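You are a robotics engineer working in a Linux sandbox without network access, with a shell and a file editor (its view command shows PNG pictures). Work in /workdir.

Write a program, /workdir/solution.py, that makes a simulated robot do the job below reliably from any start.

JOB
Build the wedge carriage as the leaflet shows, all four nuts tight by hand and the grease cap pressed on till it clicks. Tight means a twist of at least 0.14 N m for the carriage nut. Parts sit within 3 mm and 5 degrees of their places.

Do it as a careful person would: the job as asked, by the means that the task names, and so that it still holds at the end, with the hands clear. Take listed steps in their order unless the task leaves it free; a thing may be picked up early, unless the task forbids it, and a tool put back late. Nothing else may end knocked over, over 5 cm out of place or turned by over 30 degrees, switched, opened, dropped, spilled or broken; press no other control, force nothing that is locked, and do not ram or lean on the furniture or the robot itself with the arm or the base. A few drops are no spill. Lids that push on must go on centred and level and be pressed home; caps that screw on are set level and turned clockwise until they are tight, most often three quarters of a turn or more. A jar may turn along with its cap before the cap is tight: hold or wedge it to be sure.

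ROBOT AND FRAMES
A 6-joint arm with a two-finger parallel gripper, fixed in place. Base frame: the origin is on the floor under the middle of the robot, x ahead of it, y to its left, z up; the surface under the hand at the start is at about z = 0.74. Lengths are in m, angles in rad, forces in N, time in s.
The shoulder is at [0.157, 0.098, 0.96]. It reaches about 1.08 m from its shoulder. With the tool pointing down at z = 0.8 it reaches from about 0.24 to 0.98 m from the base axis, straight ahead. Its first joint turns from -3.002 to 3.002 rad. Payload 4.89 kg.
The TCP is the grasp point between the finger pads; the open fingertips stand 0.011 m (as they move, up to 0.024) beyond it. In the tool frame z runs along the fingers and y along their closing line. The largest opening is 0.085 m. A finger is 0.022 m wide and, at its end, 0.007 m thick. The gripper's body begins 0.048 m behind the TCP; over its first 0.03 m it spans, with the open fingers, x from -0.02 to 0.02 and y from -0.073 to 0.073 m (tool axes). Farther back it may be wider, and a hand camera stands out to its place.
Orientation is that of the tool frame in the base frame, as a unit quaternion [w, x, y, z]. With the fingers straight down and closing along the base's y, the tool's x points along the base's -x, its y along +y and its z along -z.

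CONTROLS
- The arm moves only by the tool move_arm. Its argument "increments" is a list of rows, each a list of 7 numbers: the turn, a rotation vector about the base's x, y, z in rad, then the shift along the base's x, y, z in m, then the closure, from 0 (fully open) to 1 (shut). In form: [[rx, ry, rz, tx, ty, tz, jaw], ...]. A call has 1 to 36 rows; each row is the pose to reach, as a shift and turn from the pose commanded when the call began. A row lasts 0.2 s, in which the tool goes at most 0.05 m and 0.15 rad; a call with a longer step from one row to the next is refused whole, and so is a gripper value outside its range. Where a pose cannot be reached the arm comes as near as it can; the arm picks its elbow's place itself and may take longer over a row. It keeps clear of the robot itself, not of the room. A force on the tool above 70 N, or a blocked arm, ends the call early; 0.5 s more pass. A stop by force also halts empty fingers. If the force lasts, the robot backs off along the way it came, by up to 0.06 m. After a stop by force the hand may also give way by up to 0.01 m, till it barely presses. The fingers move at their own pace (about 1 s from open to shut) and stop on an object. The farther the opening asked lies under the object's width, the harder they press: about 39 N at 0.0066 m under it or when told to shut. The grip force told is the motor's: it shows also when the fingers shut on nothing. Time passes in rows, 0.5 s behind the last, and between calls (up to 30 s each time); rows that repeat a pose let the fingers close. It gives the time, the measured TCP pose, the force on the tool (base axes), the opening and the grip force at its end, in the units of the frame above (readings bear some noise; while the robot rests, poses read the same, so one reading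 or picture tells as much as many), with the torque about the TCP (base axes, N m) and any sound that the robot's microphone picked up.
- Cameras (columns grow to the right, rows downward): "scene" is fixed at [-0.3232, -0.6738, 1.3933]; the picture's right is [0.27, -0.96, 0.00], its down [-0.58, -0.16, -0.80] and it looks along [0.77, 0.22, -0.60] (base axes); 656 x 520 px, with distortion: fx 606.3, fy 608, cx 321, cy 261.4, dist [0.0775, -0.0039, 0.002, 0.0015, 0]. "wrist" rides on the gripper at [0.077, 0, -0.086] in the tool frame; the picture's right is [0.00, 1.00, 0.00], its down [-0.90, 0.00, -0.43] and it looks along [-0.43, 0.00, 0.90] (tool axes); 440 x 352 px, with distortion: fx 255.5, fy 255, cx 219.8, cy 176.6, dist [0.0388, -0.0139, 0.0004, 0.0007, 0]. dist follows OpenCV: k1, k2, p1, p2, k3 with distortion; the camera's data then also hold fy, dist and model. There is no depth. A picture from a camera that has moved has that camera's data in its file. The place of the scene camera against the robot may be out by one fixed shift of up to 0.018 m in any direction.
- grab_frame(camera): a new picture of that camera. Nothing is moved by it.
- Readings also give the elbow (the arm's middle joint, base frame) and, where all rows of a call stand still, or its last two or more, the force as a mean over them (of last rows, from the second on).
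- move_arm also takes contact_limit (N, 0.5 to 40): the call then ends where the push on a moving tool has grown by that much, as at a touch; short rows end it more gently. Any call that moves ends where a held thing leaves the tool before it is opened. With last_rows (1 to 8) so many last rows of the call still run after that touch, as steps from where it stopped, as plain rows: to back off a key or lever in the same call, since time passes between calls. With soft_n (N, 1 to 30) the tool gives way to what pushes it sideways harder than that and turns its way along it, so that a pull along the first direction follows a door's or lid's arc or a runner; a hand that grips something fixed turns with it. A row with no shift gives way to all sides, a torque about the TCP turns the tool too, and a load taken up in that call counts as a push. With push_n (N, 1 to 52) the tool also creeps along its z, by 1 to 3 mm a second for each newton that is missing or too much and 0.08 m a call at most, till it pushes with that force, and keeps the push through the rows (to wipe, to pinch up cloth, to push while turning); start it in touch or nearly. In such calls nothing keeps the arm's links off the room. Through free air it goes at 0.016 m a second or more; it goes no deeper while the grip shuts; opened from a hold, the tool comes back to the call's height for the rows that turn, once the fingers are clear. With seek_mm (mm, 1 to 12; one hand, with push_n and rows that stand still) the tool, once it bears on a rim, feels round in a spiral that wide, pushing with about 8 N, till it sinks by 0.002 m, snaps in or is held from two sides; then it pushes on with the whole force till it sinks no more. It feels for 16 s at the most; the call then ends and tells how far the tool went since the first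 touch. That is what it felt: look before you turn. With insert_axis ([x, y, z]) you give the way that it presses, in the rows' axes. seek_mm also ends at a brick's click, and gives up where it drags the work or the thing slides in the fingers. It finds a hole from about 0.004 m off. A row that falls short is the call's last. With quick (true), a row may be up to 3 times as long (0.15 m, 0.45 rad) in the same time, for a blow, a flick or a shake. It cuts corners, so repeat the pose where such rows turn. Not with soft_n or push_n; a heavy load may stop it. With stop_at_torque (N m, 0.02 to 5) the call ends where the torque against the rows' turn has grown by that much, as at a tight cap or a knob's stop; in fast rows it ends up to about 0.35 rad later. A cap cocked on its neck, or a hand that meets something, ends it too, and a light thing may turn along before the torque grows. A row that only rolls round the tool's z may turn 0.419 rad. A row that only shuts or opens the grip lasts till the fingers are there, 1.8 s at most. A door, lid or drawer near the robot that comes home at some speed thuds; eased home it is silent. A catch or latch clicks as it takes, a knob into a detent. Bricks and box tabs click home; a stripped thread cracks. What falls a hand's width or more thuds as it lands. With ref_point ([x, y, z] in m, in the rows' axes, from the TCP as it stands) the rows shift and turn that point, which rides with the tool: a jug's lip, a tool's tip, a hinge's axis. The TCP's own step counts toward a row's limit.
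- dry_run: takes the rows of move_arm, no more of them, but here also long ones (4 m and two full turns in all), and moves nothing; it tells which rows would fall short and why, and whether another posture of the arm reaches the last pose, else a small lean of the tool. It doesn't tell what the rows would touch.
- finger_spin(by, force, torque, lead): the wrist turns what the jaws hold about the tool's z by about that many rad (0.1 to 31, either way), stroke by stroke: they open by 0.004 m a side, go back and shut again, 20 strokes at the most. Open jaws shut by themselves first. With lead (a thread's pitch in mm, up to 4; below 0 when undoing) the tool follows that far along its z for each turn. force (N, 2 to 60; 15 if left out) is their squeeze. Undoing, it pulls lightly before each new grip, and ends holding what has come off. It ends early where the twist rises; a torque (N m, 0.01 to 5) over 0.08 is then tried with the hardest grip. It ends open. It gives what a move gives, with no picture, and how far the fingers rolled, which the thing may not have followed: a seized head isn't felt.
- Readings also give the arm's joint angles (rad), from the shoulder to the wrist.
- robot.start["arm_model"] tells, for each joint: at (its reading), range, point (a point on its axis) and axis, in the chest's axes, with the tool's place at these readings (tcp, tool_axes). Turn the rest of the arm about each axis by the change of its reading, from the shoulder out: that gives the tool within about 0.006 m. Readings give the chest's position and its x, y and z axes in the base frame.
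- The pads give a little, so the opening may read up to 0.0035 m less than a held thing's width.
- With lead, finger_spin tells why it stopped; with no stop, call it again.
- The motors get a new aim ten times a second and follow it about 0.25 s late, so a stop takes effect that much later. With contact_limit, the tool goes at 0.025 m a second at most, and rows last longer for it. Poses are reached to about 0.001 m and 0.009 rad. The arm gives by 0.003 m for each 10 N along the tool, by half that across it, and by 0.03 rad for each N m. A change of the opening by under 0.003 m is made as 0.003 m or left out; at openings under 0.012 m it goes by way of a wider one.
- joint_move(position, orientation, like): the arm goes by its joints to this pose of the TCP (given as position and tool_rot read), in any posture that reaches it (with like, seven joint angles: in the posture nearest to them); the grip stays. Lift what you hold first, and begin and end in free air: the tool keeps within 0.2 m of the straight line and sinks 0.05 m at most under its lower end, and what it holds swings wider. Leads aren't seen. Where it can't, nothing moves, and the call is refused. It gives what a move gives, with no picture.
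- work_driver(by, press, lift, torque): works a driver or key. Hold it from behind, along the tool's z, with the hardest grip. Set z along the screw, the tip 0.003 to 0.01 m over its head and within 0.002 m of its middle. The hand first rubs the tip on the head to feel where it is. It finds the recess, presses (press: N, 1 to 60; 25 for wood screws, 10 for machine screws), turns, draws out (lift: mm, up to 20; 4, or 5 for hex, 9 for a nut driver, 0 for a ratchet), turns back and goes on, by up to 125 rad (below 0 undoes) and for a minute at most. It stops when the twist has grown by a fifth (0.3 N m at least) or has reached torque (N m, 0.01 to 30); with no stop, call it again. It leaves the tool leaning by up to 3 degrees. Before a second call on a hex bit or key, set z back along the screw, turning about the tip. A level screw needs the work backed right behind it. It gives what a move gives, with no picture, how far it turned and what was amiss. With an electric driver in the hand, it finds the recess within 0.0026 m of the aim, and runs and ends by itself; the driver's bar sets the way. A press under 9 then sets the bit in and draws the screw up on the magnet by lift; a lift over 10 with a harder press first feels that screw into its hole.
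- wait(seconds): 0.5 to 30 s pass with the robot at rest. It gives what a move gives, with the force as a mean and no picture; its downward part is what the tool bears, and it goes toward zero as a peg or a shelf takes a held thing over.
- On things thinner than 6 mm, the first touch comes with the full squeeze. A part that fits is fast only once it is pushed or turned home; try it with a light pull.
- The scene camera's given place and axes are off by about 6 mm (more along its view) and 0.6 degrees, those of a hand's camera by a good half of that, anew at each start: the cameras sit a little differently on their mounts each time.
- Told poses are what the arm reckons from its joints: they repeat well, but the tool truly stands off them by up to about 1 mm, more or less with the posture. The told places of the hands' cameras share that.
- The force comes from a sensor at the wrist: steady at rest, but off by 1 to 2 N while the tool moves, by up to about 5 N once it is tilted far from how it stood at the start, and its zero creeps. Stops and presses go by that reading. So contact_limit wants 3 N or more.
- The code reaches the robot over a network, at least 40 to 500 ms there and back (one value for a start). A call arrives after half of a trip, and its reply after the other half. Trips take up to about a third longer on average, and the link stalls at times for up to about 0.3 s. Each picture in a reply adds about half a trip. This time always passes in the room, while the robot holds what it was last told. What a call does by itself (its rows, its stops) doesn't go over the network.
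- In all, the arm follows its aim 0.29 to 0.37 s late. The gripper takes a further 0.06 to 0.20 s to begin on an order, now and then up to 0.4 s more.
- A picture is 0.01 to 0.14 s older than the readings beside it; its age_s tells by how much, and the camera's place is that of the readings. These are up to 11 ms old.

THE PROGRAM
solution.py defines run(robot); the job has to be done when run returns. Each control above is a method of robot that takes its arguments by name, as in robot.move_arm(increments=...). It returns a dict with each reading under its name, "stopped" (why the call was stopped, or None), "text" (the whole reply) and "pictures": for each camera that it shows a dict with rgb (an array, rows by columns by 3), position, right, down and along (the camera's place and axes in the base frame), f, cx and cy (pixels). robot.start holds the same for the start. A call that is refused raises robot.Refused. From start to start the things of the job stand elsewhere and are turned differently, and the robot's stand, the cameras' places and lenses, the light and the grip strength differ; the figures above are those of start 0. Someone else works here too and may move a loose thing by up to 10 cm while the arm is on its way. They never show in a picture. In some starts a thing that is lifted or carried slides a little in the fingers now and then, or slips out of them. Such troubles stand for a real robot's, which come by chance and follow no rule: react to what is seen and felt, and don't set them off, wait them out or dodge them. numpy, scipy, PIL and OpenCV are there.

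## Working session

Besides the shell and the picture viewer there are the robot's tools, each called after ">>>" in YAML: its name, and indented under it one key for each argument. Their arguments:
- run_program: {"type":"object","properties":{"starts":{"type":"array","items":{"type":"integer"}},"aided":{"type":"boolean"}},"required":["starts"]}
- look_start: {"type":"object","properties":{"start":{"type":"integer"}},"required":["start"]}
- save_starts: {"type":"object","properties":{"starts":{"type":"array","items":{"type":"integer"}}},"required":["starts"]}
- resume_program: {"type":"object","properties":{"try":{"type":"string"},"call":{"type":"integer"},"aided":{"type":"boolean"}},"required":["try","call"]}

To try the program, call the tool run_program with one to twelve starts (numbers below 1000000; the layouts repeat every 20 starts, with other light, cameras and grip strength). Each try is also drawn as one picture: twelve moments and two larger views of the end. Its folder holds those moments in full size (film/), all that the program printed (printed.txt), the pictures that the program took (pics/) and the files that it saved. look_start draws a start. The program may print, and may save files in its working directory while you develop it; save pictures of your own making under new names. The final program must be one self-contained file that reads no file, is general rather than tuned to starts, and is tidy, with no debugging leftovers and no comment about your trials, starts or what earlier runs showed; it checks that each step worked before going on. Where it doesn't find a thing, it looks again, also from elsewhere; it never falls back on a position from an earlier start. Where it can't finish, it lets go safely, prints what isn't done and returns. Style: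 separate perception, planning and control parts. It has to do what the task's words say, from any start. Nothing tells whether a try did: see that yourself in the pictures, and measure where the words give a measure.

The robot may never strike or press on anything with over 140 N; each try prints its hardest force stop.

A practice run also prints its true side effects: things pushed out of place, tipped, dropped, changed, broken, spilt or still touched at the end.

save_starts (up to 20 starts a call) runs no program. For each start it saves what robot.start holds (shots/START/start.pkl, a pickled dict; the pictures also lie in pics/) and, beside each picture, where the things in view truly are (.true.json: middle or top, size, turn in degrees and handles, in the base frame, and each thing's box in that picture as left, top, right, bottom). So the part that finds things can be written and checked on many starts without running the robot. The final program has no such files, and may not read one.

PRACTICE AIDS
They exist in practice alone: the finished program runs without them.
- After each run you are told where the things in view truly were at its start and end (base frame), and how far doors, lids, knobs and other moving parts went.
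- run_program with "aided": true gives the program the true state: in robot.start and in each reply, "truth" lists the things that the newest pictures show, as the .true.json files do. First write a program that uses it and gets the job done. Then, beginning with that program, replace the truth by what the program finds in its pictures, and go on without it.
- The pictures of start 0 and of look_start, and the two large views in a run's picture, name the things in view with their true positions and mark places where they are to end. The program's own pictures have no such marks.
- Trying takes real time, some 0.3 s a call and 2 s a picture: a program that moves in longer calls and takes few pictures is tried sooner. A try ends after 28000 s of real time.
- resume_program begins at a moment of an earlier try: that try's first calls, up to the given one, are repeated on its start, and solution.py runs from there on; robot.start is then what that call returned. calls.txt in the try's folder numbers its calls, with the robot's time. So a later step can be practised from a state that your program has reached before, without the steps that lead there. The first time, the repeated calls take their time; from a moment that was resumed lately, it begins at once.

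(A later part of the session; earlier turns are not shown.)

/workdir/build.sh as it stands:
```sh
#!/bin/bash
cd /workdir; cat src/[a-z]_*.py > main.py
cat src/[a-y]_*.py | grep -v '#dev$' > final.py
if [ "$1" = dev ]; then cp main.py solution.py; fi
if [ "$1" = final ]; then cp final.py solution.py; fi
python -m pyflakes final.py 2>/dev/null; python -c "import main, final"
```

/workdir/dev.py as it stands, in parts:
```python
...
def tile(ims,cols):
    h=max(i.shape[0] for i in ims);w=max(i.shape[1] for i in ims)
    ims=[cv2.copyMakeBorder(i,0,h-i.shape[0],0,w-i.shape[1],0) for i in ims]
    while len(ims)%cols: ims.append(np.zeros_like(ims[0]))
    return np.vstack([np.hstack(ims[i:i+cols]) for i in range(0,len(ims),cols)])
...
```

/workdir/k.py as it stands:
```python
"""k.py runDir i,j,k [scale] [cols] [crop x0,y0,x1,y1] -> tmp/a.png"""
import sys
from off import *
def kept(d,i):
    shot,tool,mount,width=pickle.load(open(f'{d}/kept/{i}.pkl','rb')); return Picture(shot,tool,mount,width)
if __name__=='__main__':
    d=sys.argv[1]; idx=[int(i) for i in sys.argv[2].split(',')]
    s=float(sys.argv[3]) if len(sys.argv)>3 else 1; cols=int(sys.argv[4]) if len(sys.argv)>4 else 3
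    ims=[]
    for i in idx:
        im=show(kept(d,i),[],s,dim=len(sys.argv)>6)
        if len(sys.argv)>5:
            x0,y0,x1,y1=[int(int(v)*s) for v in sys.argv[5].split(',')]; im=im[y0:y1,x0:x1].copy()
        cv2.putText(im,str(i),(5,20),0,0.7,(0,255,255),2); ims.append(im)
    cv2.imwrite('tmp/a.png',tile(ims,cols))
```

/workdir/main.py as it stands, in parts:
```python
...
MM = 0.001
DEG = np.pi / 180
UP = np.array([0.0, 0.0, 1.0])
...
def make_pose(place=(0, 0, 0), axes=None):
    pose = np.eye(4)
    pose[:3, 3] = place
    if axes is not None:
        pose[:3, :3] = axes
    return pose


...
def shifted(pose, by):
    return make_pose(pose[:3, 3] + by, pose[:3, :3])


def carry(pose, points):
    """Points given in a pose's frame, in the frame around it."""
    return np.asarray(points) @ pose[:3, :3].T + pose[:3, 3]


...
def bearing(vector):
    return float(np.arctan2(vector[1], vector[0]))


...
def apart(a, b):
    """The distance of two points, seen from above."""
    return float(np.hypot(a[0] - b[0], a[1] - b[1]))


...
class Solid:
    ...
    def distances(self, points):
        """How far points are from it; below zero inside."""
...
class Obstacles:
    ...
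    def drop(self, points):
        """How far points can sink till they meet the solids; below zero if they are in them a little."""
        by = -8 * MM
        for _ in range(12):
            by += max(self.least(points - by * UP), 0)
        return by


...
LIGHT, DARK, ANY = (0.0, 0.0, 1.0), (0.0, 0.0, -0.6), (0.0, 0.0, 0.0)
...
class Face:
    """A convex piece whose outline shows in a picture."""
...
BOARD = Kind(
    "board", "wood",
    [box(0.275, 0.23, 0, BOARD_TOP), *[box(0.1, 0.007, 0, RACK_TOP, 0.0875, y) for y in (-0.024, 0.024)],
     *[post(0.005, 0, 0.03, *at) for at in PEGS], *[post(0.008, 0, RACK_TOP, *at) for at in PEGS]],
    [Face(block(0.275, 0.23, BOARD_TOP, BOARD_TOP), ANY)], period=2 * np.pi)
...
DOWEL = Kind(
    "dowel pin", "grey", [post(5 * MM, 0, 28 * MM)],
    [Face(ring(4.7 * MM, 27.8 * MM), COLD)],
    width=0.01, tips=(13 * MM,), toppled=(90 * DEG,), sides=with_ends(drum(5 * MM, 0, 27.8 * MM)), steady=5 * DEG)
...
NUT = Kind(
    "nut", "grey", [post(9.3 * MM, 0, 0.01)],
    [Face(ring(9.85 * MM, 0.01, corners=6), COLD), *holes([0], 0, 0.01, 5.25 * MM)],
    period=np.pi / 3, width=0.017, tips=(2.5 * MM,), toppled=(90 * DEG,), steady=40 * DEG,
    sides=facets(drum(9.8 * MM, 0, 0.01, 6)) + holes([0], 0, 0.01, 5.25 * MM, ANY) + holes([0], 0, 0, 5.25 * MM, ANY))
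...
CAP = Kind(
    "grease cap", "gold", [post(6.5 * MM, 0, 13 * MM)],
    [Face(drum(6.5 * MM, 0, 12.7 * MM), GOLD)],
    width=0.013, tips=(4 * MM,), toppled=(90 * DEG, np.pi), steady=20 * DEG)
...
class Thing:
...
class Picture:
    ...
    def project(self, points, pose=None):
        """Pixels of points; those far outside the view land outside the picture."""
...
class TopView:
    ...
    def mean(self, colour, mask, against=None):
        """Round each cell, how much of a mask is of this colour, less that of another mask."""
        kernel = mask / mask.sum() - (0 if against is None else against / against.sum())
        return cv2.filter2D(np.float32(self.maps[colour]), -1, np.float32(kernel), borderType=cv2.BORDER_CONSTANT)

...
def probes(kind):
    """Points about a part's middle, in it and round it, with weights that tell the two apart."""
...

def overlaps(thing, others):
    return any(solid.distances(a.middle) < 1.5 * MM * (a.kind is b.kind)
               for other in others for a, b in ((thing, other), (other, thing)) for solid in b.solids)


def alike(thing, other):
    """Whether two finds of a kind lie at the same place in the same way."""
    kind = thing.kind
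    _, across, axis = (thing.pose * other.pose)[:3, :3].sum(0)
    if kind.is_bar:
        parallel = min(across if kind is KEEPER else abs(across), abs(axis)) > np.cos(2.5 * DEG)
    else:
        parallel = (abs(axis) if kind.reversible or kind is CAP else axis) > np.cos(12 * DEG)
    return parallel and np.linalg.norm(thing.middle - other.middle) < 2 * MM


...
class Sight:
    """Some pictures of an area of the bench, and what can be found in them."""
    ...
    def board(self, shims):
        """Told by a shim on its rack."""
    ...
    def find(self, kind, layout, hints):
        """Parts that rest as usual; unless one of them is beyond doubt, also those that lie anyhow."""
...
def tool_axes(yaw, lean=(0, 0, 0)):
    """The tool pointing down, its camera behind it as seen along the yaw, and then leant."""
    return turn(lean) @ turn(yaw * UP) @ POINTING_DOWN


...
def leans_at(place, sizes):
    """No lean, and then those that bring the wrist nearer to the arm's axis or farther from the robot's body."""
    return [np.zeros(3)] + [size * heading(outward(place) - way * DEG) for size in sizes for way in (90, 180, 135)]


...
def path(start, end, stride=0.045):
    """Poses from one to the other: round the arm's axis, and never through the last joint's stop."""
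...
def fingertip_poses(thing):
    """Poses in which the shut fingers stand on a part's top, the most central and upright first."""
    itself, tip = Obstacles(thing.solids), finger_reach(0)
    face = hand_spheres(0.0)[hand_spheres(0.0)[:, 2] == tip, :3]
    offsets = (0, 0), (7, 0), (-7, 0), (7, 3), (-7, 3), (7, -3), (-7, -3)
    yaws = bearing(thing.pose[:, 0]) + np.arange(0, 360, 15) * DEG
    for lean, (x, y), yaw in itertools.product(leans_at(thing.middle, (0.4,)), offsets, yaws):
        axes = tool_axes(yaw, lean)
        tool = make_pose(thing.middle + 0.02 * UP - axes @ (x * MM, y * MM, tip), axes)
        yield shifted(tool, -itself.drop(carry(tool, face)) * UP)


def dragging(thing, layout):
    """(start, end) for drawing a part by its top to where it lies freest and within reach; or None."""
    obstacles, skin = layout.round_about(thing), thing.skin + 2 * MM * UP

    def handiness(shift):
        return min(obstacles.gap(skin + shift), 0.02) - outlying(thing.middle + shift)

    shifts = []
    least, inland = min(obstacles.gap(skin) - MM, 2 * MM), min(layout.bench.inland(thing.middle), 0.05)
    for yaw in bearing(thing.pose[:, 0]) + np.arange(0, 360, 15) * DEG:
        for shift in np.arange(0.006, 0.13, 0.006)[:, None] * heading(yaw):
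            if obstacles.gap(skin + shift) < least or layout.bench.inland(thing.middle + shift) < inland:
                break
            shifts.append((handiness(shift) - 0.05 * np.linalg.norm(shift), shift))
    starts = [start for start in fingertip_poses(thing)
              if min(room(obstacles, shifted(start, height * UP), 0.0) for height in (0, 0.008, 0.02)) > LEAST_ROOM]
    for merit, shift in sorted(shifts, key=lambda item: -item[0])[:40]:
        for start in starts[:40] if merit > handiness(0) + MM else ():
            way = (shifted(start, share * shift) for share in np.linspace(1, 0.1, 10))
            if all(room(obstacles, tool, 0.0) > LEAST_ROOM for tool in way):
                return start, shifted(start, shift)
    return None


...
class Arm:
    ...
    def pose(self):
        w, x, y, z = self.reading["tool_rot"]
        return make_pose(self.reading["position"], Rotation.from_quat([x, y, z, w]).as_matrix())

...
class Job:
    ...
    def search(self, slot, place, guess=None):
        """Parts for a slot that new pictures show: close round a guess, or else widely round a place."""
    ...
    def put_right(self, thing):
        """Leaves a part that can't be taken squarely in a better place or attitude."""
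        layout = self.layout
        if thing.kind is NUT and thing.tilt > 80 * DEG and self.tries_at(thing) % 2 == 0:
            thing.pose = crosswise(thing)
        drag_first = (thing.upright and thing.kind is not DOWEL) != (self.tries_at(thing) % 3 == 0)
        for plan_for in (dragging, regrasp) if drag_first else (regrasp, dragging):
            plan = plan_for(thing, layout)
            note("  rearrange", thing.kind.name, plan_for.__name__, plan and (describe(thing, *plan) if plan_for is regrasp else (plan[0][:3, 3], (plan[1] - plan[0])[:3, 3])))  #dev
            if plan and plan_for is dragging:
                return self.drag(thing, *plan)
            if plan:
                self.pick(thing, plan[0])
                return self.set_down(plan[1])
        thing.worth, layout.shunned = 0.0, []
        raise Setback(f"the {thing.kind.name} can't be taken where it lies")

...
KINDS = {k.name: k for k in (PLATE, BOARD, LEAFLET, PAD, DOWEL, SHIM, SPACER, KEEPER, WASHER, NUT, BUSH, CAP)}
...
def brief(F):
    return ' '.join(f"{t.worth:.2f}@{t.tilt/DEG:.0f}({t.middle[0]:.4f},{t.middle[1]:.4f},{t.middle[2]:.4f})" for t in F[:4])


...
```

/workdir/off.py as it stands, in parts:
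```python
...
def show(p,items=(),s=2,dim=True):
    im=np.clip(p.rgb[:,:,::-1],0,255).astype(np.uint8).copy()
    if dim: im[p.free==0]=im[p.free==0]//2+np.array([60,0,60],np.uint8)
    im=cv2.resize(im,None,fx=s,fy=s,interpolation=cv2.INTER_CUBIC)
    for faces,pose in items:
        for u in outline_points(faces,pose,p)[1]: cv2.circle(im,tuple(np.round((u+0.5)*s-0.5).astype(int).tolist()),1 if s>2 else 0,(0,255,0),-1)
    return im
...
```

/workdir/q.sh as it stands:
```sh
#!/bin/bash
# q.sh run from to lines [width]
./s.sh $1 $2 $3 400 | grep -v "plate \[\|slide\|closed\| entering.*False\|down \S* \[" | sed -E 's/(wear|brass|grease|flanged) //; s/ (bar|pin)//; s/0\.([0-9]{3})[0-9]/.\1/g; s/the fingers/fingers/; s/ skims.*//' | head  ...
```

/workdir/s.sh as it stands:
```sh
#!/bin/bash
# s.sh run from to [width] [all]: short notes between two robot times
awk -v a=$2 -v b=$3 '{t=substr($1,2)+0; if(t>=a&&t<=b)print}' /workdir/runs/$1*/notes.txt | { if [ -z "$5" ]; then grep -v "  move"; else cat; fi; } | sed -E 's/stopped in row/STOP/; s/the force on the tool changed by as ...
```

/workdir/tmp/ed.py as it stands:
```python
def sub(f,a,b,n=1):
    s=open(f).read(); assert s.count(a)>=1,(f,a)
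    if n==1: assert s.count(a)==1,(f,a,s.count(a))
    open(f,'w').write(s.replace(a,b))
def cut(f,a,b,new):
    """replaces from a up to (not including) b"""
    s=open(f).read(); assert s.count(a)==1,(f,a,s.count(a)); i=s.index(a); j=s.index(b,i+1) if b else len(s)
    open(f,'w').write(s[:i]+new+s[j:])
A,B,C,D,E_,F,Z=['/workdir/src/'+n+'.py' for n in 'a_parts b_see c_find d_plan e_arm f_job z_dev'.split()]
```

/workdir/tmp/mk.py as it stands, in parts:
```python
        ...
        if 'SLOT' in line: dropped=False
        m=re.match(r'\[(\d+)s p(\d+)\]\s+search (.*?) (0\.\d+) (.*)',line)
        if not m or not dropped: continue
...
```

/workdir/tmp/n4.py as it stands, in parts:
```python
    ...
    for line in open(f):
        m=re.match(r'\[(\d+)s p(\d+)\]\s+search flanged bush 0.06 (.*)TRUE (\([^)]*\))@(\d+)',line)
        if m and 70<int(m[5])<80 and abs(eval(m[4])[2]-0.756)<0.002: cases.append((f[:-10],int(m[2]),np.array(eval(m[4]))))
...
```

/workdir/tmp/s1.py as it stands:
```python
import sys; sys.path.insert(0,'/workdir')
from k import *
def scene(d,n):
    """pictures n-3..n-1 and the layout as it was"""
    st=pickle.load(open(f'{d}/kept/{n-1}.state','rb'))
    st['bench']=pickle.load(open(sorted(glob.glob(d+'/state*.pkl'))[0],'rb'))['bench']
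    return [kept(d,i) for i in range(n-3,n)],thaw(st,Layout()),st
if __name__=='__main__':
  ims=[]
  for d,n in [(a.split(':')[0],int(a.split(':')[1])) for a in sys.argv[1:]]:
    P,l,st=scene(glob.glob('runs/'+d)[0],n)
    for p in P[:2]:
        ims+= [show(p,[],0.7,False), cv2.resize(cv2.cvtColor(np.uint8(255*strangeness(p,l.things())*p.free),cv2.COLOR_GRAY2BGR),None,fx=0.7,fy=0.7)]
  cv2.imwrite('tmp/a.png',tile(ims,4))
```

```bash
cd /workdir; cat tmp/ev_before.txt | tail -45 | cut -c1-90; ./q.sh 028_start337 2456 3900 75 200 | grep -v "^\S* \S* \(nut\|cap\|bush\) "
```

```text
10 322:104 el pin 0.06 z0.745@90 w0.59 e0.7 dt-0 other0.37
259 330:100 el pin 0.06 z0.767@4 w0.85 e3.1 dt-4 other0.22
310 331:147 er bar 0.08 z0.766@0 w0.58 e1.0 dt0 other0.28
334 335:83 el pin 0.19 z0.745@90 w0.79 e10.3 dt-10 other0.52
336 335:89 el pin 0.06 z0.745@90 w0.66 e2.6 dt-2 other0.29
367 336:82 el pin 0.19 z0.761@90 w0.72 e7.1 dt-5 other0.48
368 336:85 el pin 0.06 z0.761@90 w0.64 e6.9 dt-34 other0.33
389 336:245 d bush 0.06 z0.756@75 w0.60 e1.2 dt-2 other0.07
390 336:248 d bush 0.06 z0.756@75 w0.49 e1.1 dt-1 other0.11
393 336:339 d bush 0.06 z0.756@75 w0.53 e0.8 dt0 other0.19
395 336:345 d bush 0.06 z0.756@75 w0.52 e1.2 dt0 other0.04
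403 337:92 el pin 0.06 z0.745@90 w0.60 e1.2 dt-0 other0.50
433 337:583 d bush 0.06 z0.756@75 w0.57 e0.6 dt0 other0.00
438 337:599 d bush 0.06 z0.756@74 w0.60 e1.2 dt-2 other0.09
446 339:107 el pin 0.19 z0.778@0 w0.00 e99.0 dt99 other0.36
447 339:110 el pin 0.19 z0.778@0 w0.00 e99.0 dt99 other0.51
498 346:609 d bush 0.06 z0.756@74 w0.45 e3.6 dt14 other0.12
17 of 500 mean w 0.856 mean other 0.332 time 4.9

real	20m21.337s
user	35m2.567s
sys	0m8.319s
[2456s p0] SLOT 16 nut real 3186 cpu 2
[2470s p3] search nut 0.06 0.91@0(-.043,-.595,.745) 0.87@90(-.004,-.582,.748) 
[2470s p3] rearrange nut dragging (array([-.034, -0.597 , .775]), array([.091, .067, 0. ]))
[2493s p3] dragged [92. 67. -2.] of [92. 67. 0.] [-3. 0.1 0.7]
[2507s p6] search nut 0.06 0.49@62(.071,-.521,.761) 0.48@90(.069,-.527,.748) 
[2524s p9] search nut 0.19 0.81@0(-.041,-.593,.745) 0.74@90(.084,-.644,.762) 0.71@90(.125,-.605,.762) 0.65@90(.164,-.566,.762) 
[2535s p12] search nut 0.06 0.92@0(-.040,-.593,.745) 
[2535s p12] rearrange nut dragging (array([-.031, -.595, .774]), array([ .073, -.102, 0. ]))
[2558s p12] dragged [ 74. -102. -0.] of [ 74. -102. 0.] [-1.7 -0.2 -0.2]
[2572s p15] search nut 0.06 0.57@90(.083,-.649,.762) 
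[2572s p15] rearrange nut regrasp None
[2572s p15] rearrange nut dragging (array([ .083, -.649, .795]), array([.033, .012, 0. ]))
[2588s p15] dragged [34. 13. -4.] of [34. 12. 0.] [-1.8 -1.4 -0.4]
[2601s p18] search nut 0.06 0.63@90(.085,-.645,.762) 0.58@90(.124,-.606,.762) 
[2601s p18] rearrange nut regrasp None
[2601s p18] rearrange nut dragging (array([ .085, -.645, .795]), array([0.042 , .000, 0. ]))
[2622s p18] dragged [42. 0. -4.] of [42. 0. 0.] [-2.1 -0.9 0.1]
[2634s p21] search nut 0.06 0.62@90(.087,-.646,.762) 0.51@90(.126,-.608,.762) 
[2651s p24] search nut 0.19 0.70@90(.126,-.608,.762) 0.67@90(.088,-.647,.762) 0.66@90(.204,-.529,.762) 0.58@90(.163,-.569,.762) 
[2669s p27] search nut 0.06 0.62@90(.164,-.568,.762) 0.60@90(.124,-.606,.762) 0.60@90(.086,-.645,.762) 
[2669s p27] rearrange nut regrasp None
[2669s p27] rearrange nut dragging (array([ .164, -0.568 , .795]), array([-.003, -.029, 0. ]))
[2690s p27] dragged [ -4. -30. -4.] of [ -4. -30. 0.] [-1.5 -0.5 -0.2]
[2702s p30] search nut 0.06 0.62@90(.163,-.574,.762) 0.60@90(.126,-.615,.762) 
[2702s p30] rearrange nut regrasp w20 open34 lean60 roll0 mid[-7. -0. 19.] -> lean5 roll0 tilt155 low-1.0 at[ 0.235 -0.397]
[2722s p30] reached [ 0.2 -0.3 -0.1 2.4 -0.5 2. ] [-1. -1.1 -0.5]
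[2727s p30] SETBACK the nut has slipped out of fingers 
[2741s p33] search nut 0.19 0.70@90(.087,-.589,.762) 0.59@90(.135,-.563,.762) 0.43@90(.186,-.536,.762) 0.42@90(.231,-.507,.762) 
[2760s p36] search nut 0.06 0.54@90(.092,-.588,.762) 0.44@90(.138,-.558,.762) 
[2776s p39] search nut 0.06 0.50@79(.088,-.589,.766) 0.44@90(.141,-.563,.762) 
[2795s p42] search nut 0.06 0.44@90(.140,-.563,.762) 
[2814s p45] search nut 0.19 0.59@54(.228,-.268,.747) 0.53@90(.219,-.522,.762) 0.50@90(.170,-.548,.762) 0.46@90(.224,-.280,.748) 
[2831s p48] search nut 0.06 
[2848s p51] search nut 0.06 0.54@90(.232,-.516,.762) 0.54@90(.183,-.547,.762) 
[2848s p51] rearrange nut regrasp w19 open33 lean42 roll-15 mid[ 4. -0. 19.] -> lean15 roll0 tilt35 low0.1 at[ 0.233 -0.415]
[2868s p51] reached [ 3.7 4.6 21.1 0.9 -4.9 2. ] [ 0. -1.8 1.9]
[2868s p51] SETBACK fingers met something beside the nut 
[2881s p54] search nut 0.06 0.53@90(.183,-.546,.762) 0.53@90(.232,-.516,.762) 
[2900s p57] search nut 0.19 0.68@90(.082,-.606,.762) 0.67@90(.133,-.576,.762) 0.63@78(.182,-.545,.766) 0.60@90(.230,-.516,.762) 
[2919s p60] search nut 0.06 0.58@90(.087,-.602,.762) 0.49@90(.131,-.571,.762) 
[2919s p60] rearrange nut regrasp w19 open27 lean15 roll15 mid[-7. 0. 21.] -> lean55 roll0 tilt35 low-4.0 at[ 0.099 -0.797]
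[2937s p60] reached [-3.5 -1.3 12.4 -3.6 -1.3 -1. ] [-1.6 -1.1 0.7]
[2937s p60] SETBACK fingers met something beside the nut 
[2950s p63] search nut 0.06 0.58@90(.086,-.604,.762) 0.55@90(.135,-.574,.762) 
[2968s p66] search nut 0.19 0.83@0(-.041,-.595,.745) 0.72@90(.187,-.543,.762) 0.67@90(.138,-.572,.762) 0.61@90(.087,-.600,.762) 
[2979s p69] search nut 0.06 0.93@0(-.041,-.595,.745) 
[2979s p69] rearrange nut regrasp w17 open31 lean20 roll-0 mid[-7. 0. 21.] -> lean20 roll0 tilt0 low-0.2 at[ 0.086 -0.798]
[2992s p69] reached [-0. -0.4 0.2 2.2 -0.2 -2.3] [-1.8 -0.9 0.6]
[3005s p69] set down [-0.2 -0.3 0.4 0.9 -5.9 1. ] [-1.2 -0.7 2.4] 2.00@0(.085,-.797,.744)
[3022s p72] search nut 0.06 0.89@0(.085,-.797,.745) 
[3032s p72] reached [ 0.1 0.4 0.2 -1.5 4.2 -2.6] [-1.6 -0.8 0.7]
[3034s p73] picked nut w .016 at [-0.23 -0. 22. ] fit [-0.6 0. -0.1 -0. 0. 8.7] 0.93 68 shift 1.2
[3044s p74] entering [0. 0.] True 8.1 inside 5.8000000000000025 [-1.9 -1. 1. ]
[3107s p74] spin None 19.024 w .025 z .821 
[3168s p74] spin None 15.708 w .025 z .818 
[3193s p74] spin the twist at the wrist rose to the torque asked for 1.815 w .025 z .818 
[3204s p74] touch True 0.1 [-1.3 -0.4 0.9]
[3204s p74] SLOT 17 nut real 4431 cpu 154
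[3290s p100] search nut 0.06 0.58@90(.089,-.604,.762) 0.58@0(.133,-.573,.759) 
[3290s p100] rearrange nut regrasp w20 open34 lean10 roll0 mid[ 4. -0. 19.] -> lean45 roll0 tilt145 low-0.0 at[ 0.08 -0.788]
[3306s p100] reached [ 0.3 -0.4 11.2 -4. -1. -0.7] [-1. -0.5 3.8]
[3306s p100] SETBACK fingers met something beside the nut 
[3318s p103] search nut 0.06 0.59@90(.088,-.603,.762) 0.58@90(.135,-.573,.762) 
[3318s p103] rearrange nut regrasp w20 open34 lean10 roll0 mid[ 4. -0. 19.] -> lean45 roll0 tilt145 low-0.0 at[ 0.08 -0.788]
[3334s p103] reached [-0.2 -0.2 11.1 -2.4 -1.4 -3.6] [-1.3 -0.1 0.8]
[3334s p103] SETBACK fingers met something beside the nut 
[3346s p106] search nut 0.06 0.60@0(.134,-.573,.759) 0.58@63(.087,-.604,.765) 
[3360s p106] reached [ 0.2 -0. 10.4 2.4 -1.5 -1.4] [-1.4 0. 0.9]
[3360s p106] SETBACK fingers met something beside the nut 
[3372s p109] search nut 0.06 0.59@0(.182,-.544,.759) 0.54@90(.135,-.575,.762) 0.50@90(.088,-.604,.762) 
[3391s p109] reached [ 0.1 -1. 8.1 -2.4 1.5 3.4] [-0.7 -0.3 3.3]
[3391s p109] SETBACK fingers met something beside the nut 
```

```bash
cd /workdir && cat > tmp/mv.py <<'E'
from s1 import *
import json,re
for d in sorted(glob.glob('runs/0[12]*')):
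    if not os.path.exists(d+'/state0.pkl') or not os.path.exists(d+'/notes.txt'): continue
    lay=int(d.split('start')[1])%20
    T=[]
    for f in glob.glob(f'shots/{lay}/pics/*.true.json'):
        t=json.load(open(f)); T+=t['things'] if isinstance(t,dict) else t
    st=pickle.load(open(d+'/state0.pkl','rb'))
    mine=[(n,p) for n,p,w in st['loose']]+[st['fixed'][0][:2]]
    out=set()
    for x in T:
        c=x.get('centre') or x.get('middle')
        same=[Thing(KINDS[n],p).middle for n,p in mine if n in x['name']]
        if same and min(apart(c,m) for m in same)>(0.035 if 'plate' in x['name'] else 0.012): out.add(f"{x['name'][-9:]}:{min(apart(c,m) for m in same)*1000:.0f}")
    L=[l for l in open(d+'/notes.txt') if '  move' not in l]
    late=[]
    for i,l in enumerate(L):
        if 'SLOT' in l and i+2<len(L) and ' 0.19 ' in L[i+2] and 'search' in L[i+1]: late.append(l.split('SLOT')[1].split()[0]+':'+(re.search(r'0\.0[68] (\S*)',L[i+1]) or [0,''])[1][:4])
    print(d[5:],sorted(out),'later',late,'plate again',sum('plate again' in l for l in L))
E
python tmp/mv.py; ./q.sh 028_start337 3900 5000 400 170 | grep -n "stopped on\|70\.\|STOP" | head -5; grep -n "70 N\|force on the tool went\|above" runs/028_start337/notes.txt | head -3 | cut -c1-300
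```

```text
015_start200 [] later [] plate again 0
016_start200 [] later [] plate again 0
016_start202 [] later [] plate again 0
017_start200 [] later [] plate again 0
019_start208 [] later [] plate again 0
019_start210 [] later ['1:0.98'] plate again 0
019_start213 [] later ['8:0.88'] plate again 0
019_start214 [] later [] plate again 0
019_start215 [] later [] plate again 0
019_start216 [] later [] plate again 0
021_start301 [] later [] plate again 0
021_start305 [] later [] plate again 1
021_start306 [] later [] plate again 0
021_start309 [] later [] plate again 0
021_start319 [] later ['5:0.50'] plate again 0
023_start317 [] later [] plate again 0
024_start322 [] later [] plate again 0
024_start323 [] later [] plate again 0
024_start324 [] later [] plate again 0
024_start326 [] later [] plate again 0
024_start328 [] later [] plate again 0
024_start333 [] later [] plate again 0
024_start334 [] later [] plate again 0
026_start330 ['wear pad:30'] later [] plate again 0
026_start331 [] later [] plate again 0
026_start335 [] later ['17:0.48'] plate again 1
026_start336 [] later [] plate again 0
026_start337 [] later ['14:', '16:', '17:'] plate again 0
026_start339 [] later [] plate again 0
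026_start346 [] later [] plate again 0
676:[4494s p330]      move 8 {'contact_limit': 15} stopped in row 5: the force on the tool passed its limit at 70 N (the readings are from after the stop); the commanded pose is now the measured one F [-1.5 -0.1  0.7] w 0.0 off [-7.3 19.4  2.1  2.5 -2.6 -2.1] 
```

View /workdir/runs/028_start337/film.png

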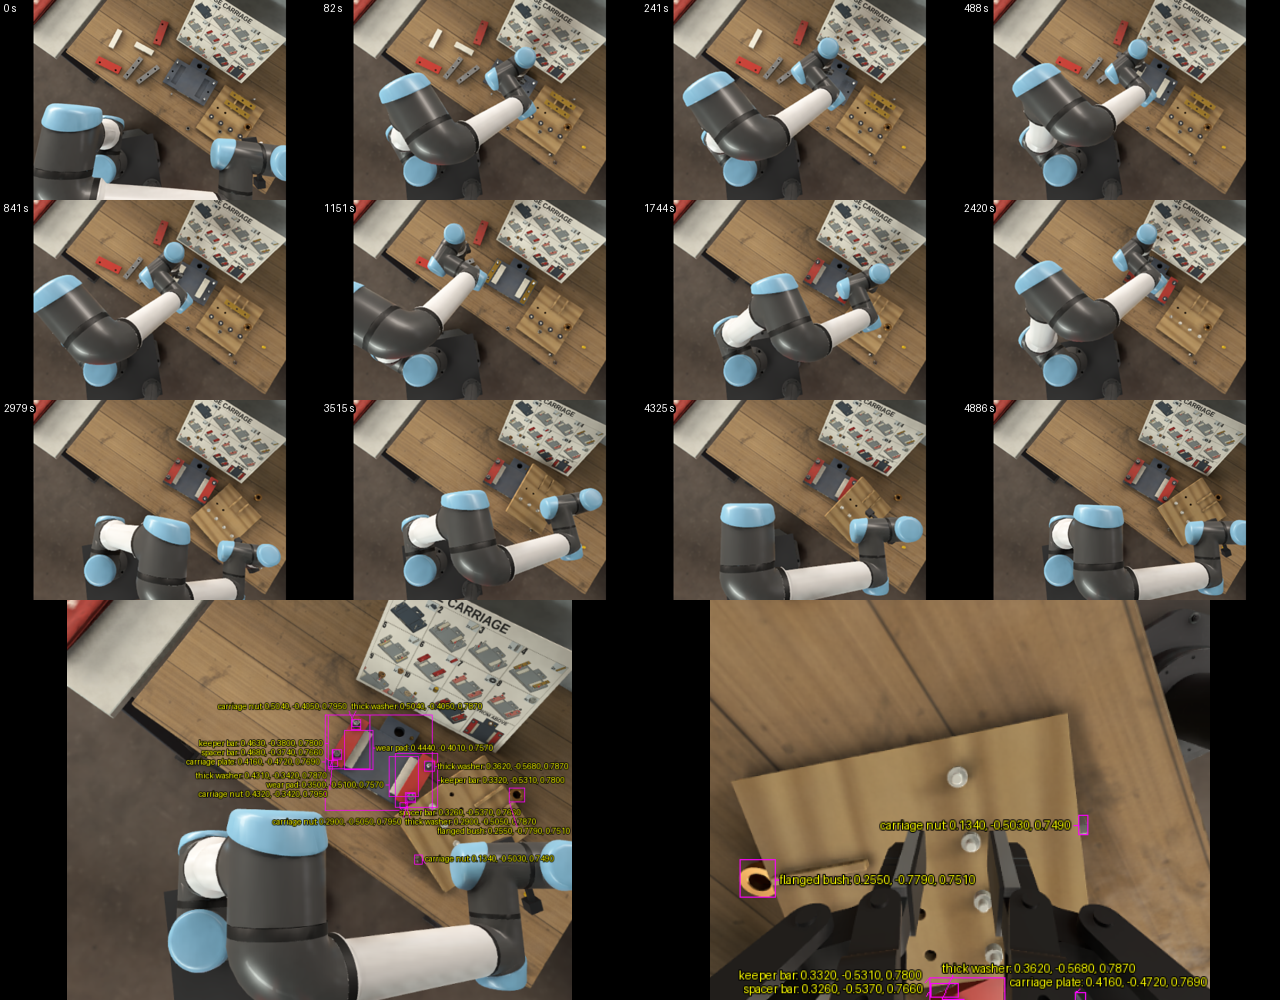

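```bash
cd /workdir/tmp && python - <<'E'
from ed import *
cut(C,'def overlaps(','def alike(','''def overlaps(thing, others):
    """Whether a find takes up room that another thing has."""
    points, weights = probes(thing.kind)
    inner = thing.middle + points[weights > 0] @ thing.pose[:3, :3].T
    inside = [solid.distances(inner) < -MM for other in others for solid in other.solids]
    return np.any(inside, 0).mean() > 0.1 or any(
        solid.distances(a.middle) < 1.5 * MM * (a.kind is b.kind)
        for other in others for a, b in ((thing, other), (other, thing)) for solid in b.solids)


''')
cut(D,'''    offsets = (0, 0), (7, 0)''','''def dragging(''','''    offsets = (0, 0), (7, 0), (-7, 0), (7, 3), (-7, 3), (7, -3), (-7, -3)
    yaws = bearing(thing.pose[:, 0]) + np.arange(0, 360, 15) * DEG
    for lean, (x, y), yaw in itertools.product(leans_at(thing.middle, (0.4,)), offsets, yaws):
        axes = tool_axes(yaw, lean)
        points = face @ axes.T
        touching = points[points[:, 2] < points[:, 2].min() + 0.5 * MM].mean(0)
        if not (x and lean.any()):
            tool = make_pose(thing.middle + 0.02 * UP - touching - axes @ (x * MM, y * MM, 0), axes)
            yield shifted(tool, -itself.drop(carry(tool, face)) * UP)


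''')
sub(F,'''(thing.upright and thing.kind is not DOWEL) != ''','''(thing.upright and thing.kind not in (DOWEL, NUT, CAP)) != ''')
E
cd ..; ./build.sh; cat > tmp/ph.py <<'E'
"""phantom census: finds in stored picture triples that aren't the part that was looked at"""
from s1 import *
import re
from multiprocessing import Pool
def cases(globs):
    out=[]
    for d in sorted(sum([glob.glob('runs/'+a) for a in globs],[])):
        slot=None; seen=set()
        for line in open(d+'/notes.txt'):
            if 'SLOT' in line: slot=int(line.split('SLOT')[1].split()[0])
            m=re.match(r'\[(\d+)s p(\d+)\]\s+search (.*?) (0\.\d+) (.*)',line)
            if not m or slot is None: continue
            n,dist=int(m[2]),float(m[4])
            if n in seen or not all(os.path.exists(f'{d}/kept/{i}.state') for i in range(n-3,n)): continue
            seen.add(n)
            real=[np.array(eval(a)) for w,a in re.findall(r'(\d\.\d+)@\d+(\([^)]*\))',m[5].split('TRUE')[0]) if float(w)>0.66][:1]
            real+=[np.array(eval(a)) for a in re.findall(r'(\([^)]*\))@',m[5].split('TRUE')[-1])] if 'TRUE' in m[5] else []
            out.append((d,n,slot,m[3],dist,real))
    return out
def one(a):
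    (d,n,slot,name,dist,real),kind=a; kind=KINDS[kind]
    P,l,st=scene(d,n)
    ends=[p.tool[:3,3]+dist*p.tool[:3,2] for p in P]; place=np.median(ends,0)
    if max(apart(e,place) for e in ends)>0.05: return []
    half,cell=(0.22,0.0012) if dist>0.1 else (0.11,0.0007)
    R=KINDS[name].width/2+0.012 if not KINDS[name].is_bar else 0.08
    return [(round(t.worth,2),d[5:8]+d[-3:],n,dist,np.round(t.middle,3).tolist(),round(t.tilt/DEG)) for t in Sight(P,place,half,cell).find(kind,l,[]) if t.worth>0.48 and all(apart(t.middle,r)>R for r in real)]
if __name__=='__main__':
    kind=sys.argv[1]; lo,hi=int(sys.argv[2]),int(sys.argv[3]); every=int(sys.argv[4])
    C=[c for c in cases(sys.argv[5:]) if lo<=c[2]<=hi and c[4]<0.1 and c[5]][::every]
    R=sorted(sum(Pool(2).map(one,[(c,kind) for c in C],1),[]),reverse=True)
    print(len(C),'cases',len(R),'finds'); [print(r) for r in R[:14]]
E
cat > tmp/p3.py <<'E'
from s1 import *
for n,at in ((6,(.05,-.53,.745)),(15,(.034,-.697,.745)),(15,(.08,-.64,.745)),(9,(.05,-.53,.74))):
    P,l,st=scene('runs/028_start337',n)
    print(n,brief(Sight(P,np.array(at),*((0.055,0.0007) if n!=9 else (0.22,0.0012))).find(NUT,l,[])))
E
python tmp/p3.py; time python tmp/ph.py nut 12 19 3 '026*' '024*'
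```

```text
6 0.49@63(0.0709,-0.5217,0.7616) 0.42@86(0.0694,-0.5281,0.7484) 0.28@90(0.0174,-0.4801,0.7485) 0.22@90(0.0029,-0.4853,0.7485)
15 0.39@65(0.0857,-0.6498,0.7633) 0.22@59(0.0778,-0.6479,0.7751)
15 0.52@73(0.0841,-0.6500,0.7643) 0.20@86(0.0793,-0.6455,0.7788) 0.14@19(0.1154,-0.6851,0.7846) 0.06@46(0.1110,-0.6817,0.7999)
9 0.81@0(-0.0412,-0.5934,0.7450) 0.59@90(0.0662,-0.5243,0.7625) 0.51@90(-0.1560,-0.6553,0.7485) 0.33@90(0.1029,-0.3843,0.7485)
113 cases 24 finds
(np.float64(0.79), '026346', 612, 0.06, [0.348, -0.336, 0.748], 90)
(np.float64(0.79), '026346', 600, 0.06, [0.348, -0.336, 0.748], 90)
(np.float64(0.68), '024333', 462, 0.06, [0.449, -0.536, 0.762], 90)
(np.float64(0.61), '026346', 612, 0.06, [0.349, -0.501, 0.766], 36)
(np.float64(0.59), '024328', 219, 0.06, [0.436, -0.603, 0.766], 45)
(np.float64(0.59), '024328', 202, 0.06, [0.266, -0.453, 0.752], 63)
(np.float64(0.58), '026337', 599, 0.06, [0.305, -0.465, 0.764], 45)
(np.float64(0.56), '026337', 266, 0.06, [0.488, -0.438, 0.77], 64)
(np.float64(0.55), '024328', 231, 0.06, [0.439, -0.611, 0.759], 40)
(np.float64(0.53), '026337', 586, 0.06, [0.308, -0.461, 0.769], 49)
(np.float64(0.51), '026335', 233, 0.06, [0.298, -0.506, 0.762], 90)
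(np.float64(0.51), '024328', 219, 0.06, [0.44, -0.61, 0.753], 0)
(np.float64(0.5), '026337', 251, 0.06, [0.198, -0.514, 0.762], 90)
(np.float64(0.5), '026331', 278, 0.06, [0.286, -0.663, 0.762], 90)
real	5m32.486s
user	10m51.260s
sys	0m4.399s
```

```bash
cd /workdir && cat > tmp/c2.py <<'E'
"""c2.py kind run:n:x:y:z ... -> crops with the best find near that place drawn in"""
from s1 import *
kind=KINDS[sys.argv[1]]; ims=[]
for a in sys.argv[2:]:
    d,n,*at=a.split(':'); at=np.array([float(v) for v in at]); P,l,st=scene(glob.glob('runs/'+d)[0],int(n))
    F=[t for t in Sight(P,at,0.055,0.0007).find(kind,l,[]) if apart(t.middle,at)<0.012][:1]
    print(a,brief(F))
    for p in P:
        s=3; im=np.pad(show(p,[(t.faces,t.pose) for t in F],s,False),((100,100),(100,100),(0,0))); u=np.clip((p.project([at])[0]*s).astype(int),0,(440*s,352*s))+100
        im=im[u[1]-100:u[1]+100,u[0]-100:u[0]+100].copy(); cv2.putText(im,n,(3,14),0,0.5,(0,255,255),1); ims.append(im)
cv2.imwrite('tmp/a.png',tile(ims,6))
E
python tmp/c2.py nut 024*333:462:0.449:-0.536:0.762 026*346:612:0.349:-0.501:0.766 024*328:219:0.436:-0.603:0.766 024*328:202:0.266:-0.453:0.752 026*337:599:0.305:-0.465:0.764 026*337:266:0.488:-0.438:0.77 026*335:233:0.298:-0.506:0.762 028*337:15:0.084:-0.65:0.764
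```

```text
024*333:462:0.449:-0.536:0.762 
026*346:612:0.349:-0.501:0.766 0.46@51(0.3526,-0.5057,0.7629)
024*328:219:0.436:-0.603:0.766 0.53@20(0.4303,-0.6041,0.7632)
024*328:202:0.266:-0.453:0.752 0.52@60(0.2671,-0.4513,0.7530)
026*337:599:0.305:-0.465:0.764 0.57@45(0.3047,-0.4647,0.7645)
026*337:266:0.488:-0.438:0.77 0.51@64(0.4909,-0.4364,0.7674)
026*335:233:0.298:-0.506:0.762 0.51@90(0.2984,-0.5077,0.7625)
028*337:15:0.084:-0.65:0.764 0.46@89(0.0852,-0.6502,0.7628)
```

View /workdir/tmp/a.png

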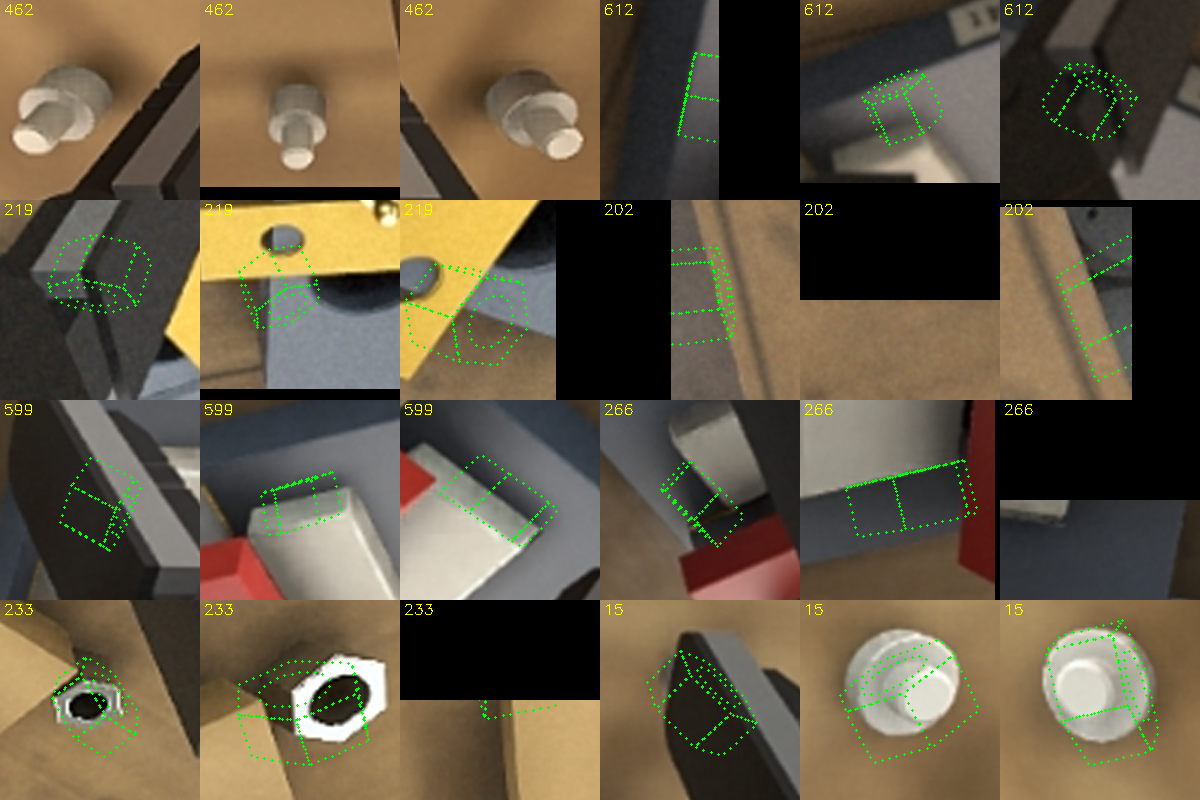

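```bash
cd /workdir && cat > tmp/b1.py <<'E'
from s1 import *
ims=[]
for d,n in (('024_start333',462),('026_start337',251),('026_start331',278)):
    P,l,st=scene('runs/'+d,n)
    faces=[Face(s.corners,ANY) for s in BOARD.body]
    for p in P[:2]: ims.append(show(p,[([f],l.board.pose) for f in faces],1,False))
cv2.imwrite('tmp/a.png',tile(ims,3))
E
python tmp/b1.py; python - <<'E'
import glob,re,collections,numpy as np
W=collections.defaultdict(list)
for f in glob.glob('runs/019*/notes.txt')+glob.glob('runs/02[46]*/notes.txt'):
    L=[l for l in open(f) if '  move' not in l]
    for i,l in enumerate(L[:-1]):
        m=re.search(r'search (.*?) 0\.0[68] (\d\.\d+)@(\d+)',L[i+1])
        if 'SLOT' in l and m: W[m[1]].append(float(m[2]))
for k,v in W.items(): print(k,len(v),sorted(v)[:7],np.median(v))
E
```

```text
wear pad 28 [0.86, 0.92, 0.94, 0.95, 0.96, 0.97, 0.97] 0.98
dowel pin 27 [0.79, 0.81, 0.81, 0.82, 0.82, 0.82, 0.83] 0.88
brass shim 28 [0.92, 0.92, 0.92, 0.93, 0.93, 0.94, 0.94] 0.96
spacer bar 19 [0.88, 0.9, 0.94, 0.95, 0.95, 0.95, 0.96] 0.96
flanged bush 14 [0.65, 0.71, 0.72, 0.8, 0.81, 0.81, 0.81] 0.825
grease cap 13 [0.92, 0.94, 0.94, 0.95, 0.95, 0.96, 0.96] 0.96
keeper bar 18 [0.89, 0.92, 0.92, 0.94, 0.95, 0.95, 0.96] 0.97
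washer 32 [0.86, 0.86, 0.87, 0.87, 0.87, 0.87, 0.88] 0.905
nut 24 [0.48, 0.64, 0.82, 0.82, 0.86, 0.88, 0.89] 0.91
```

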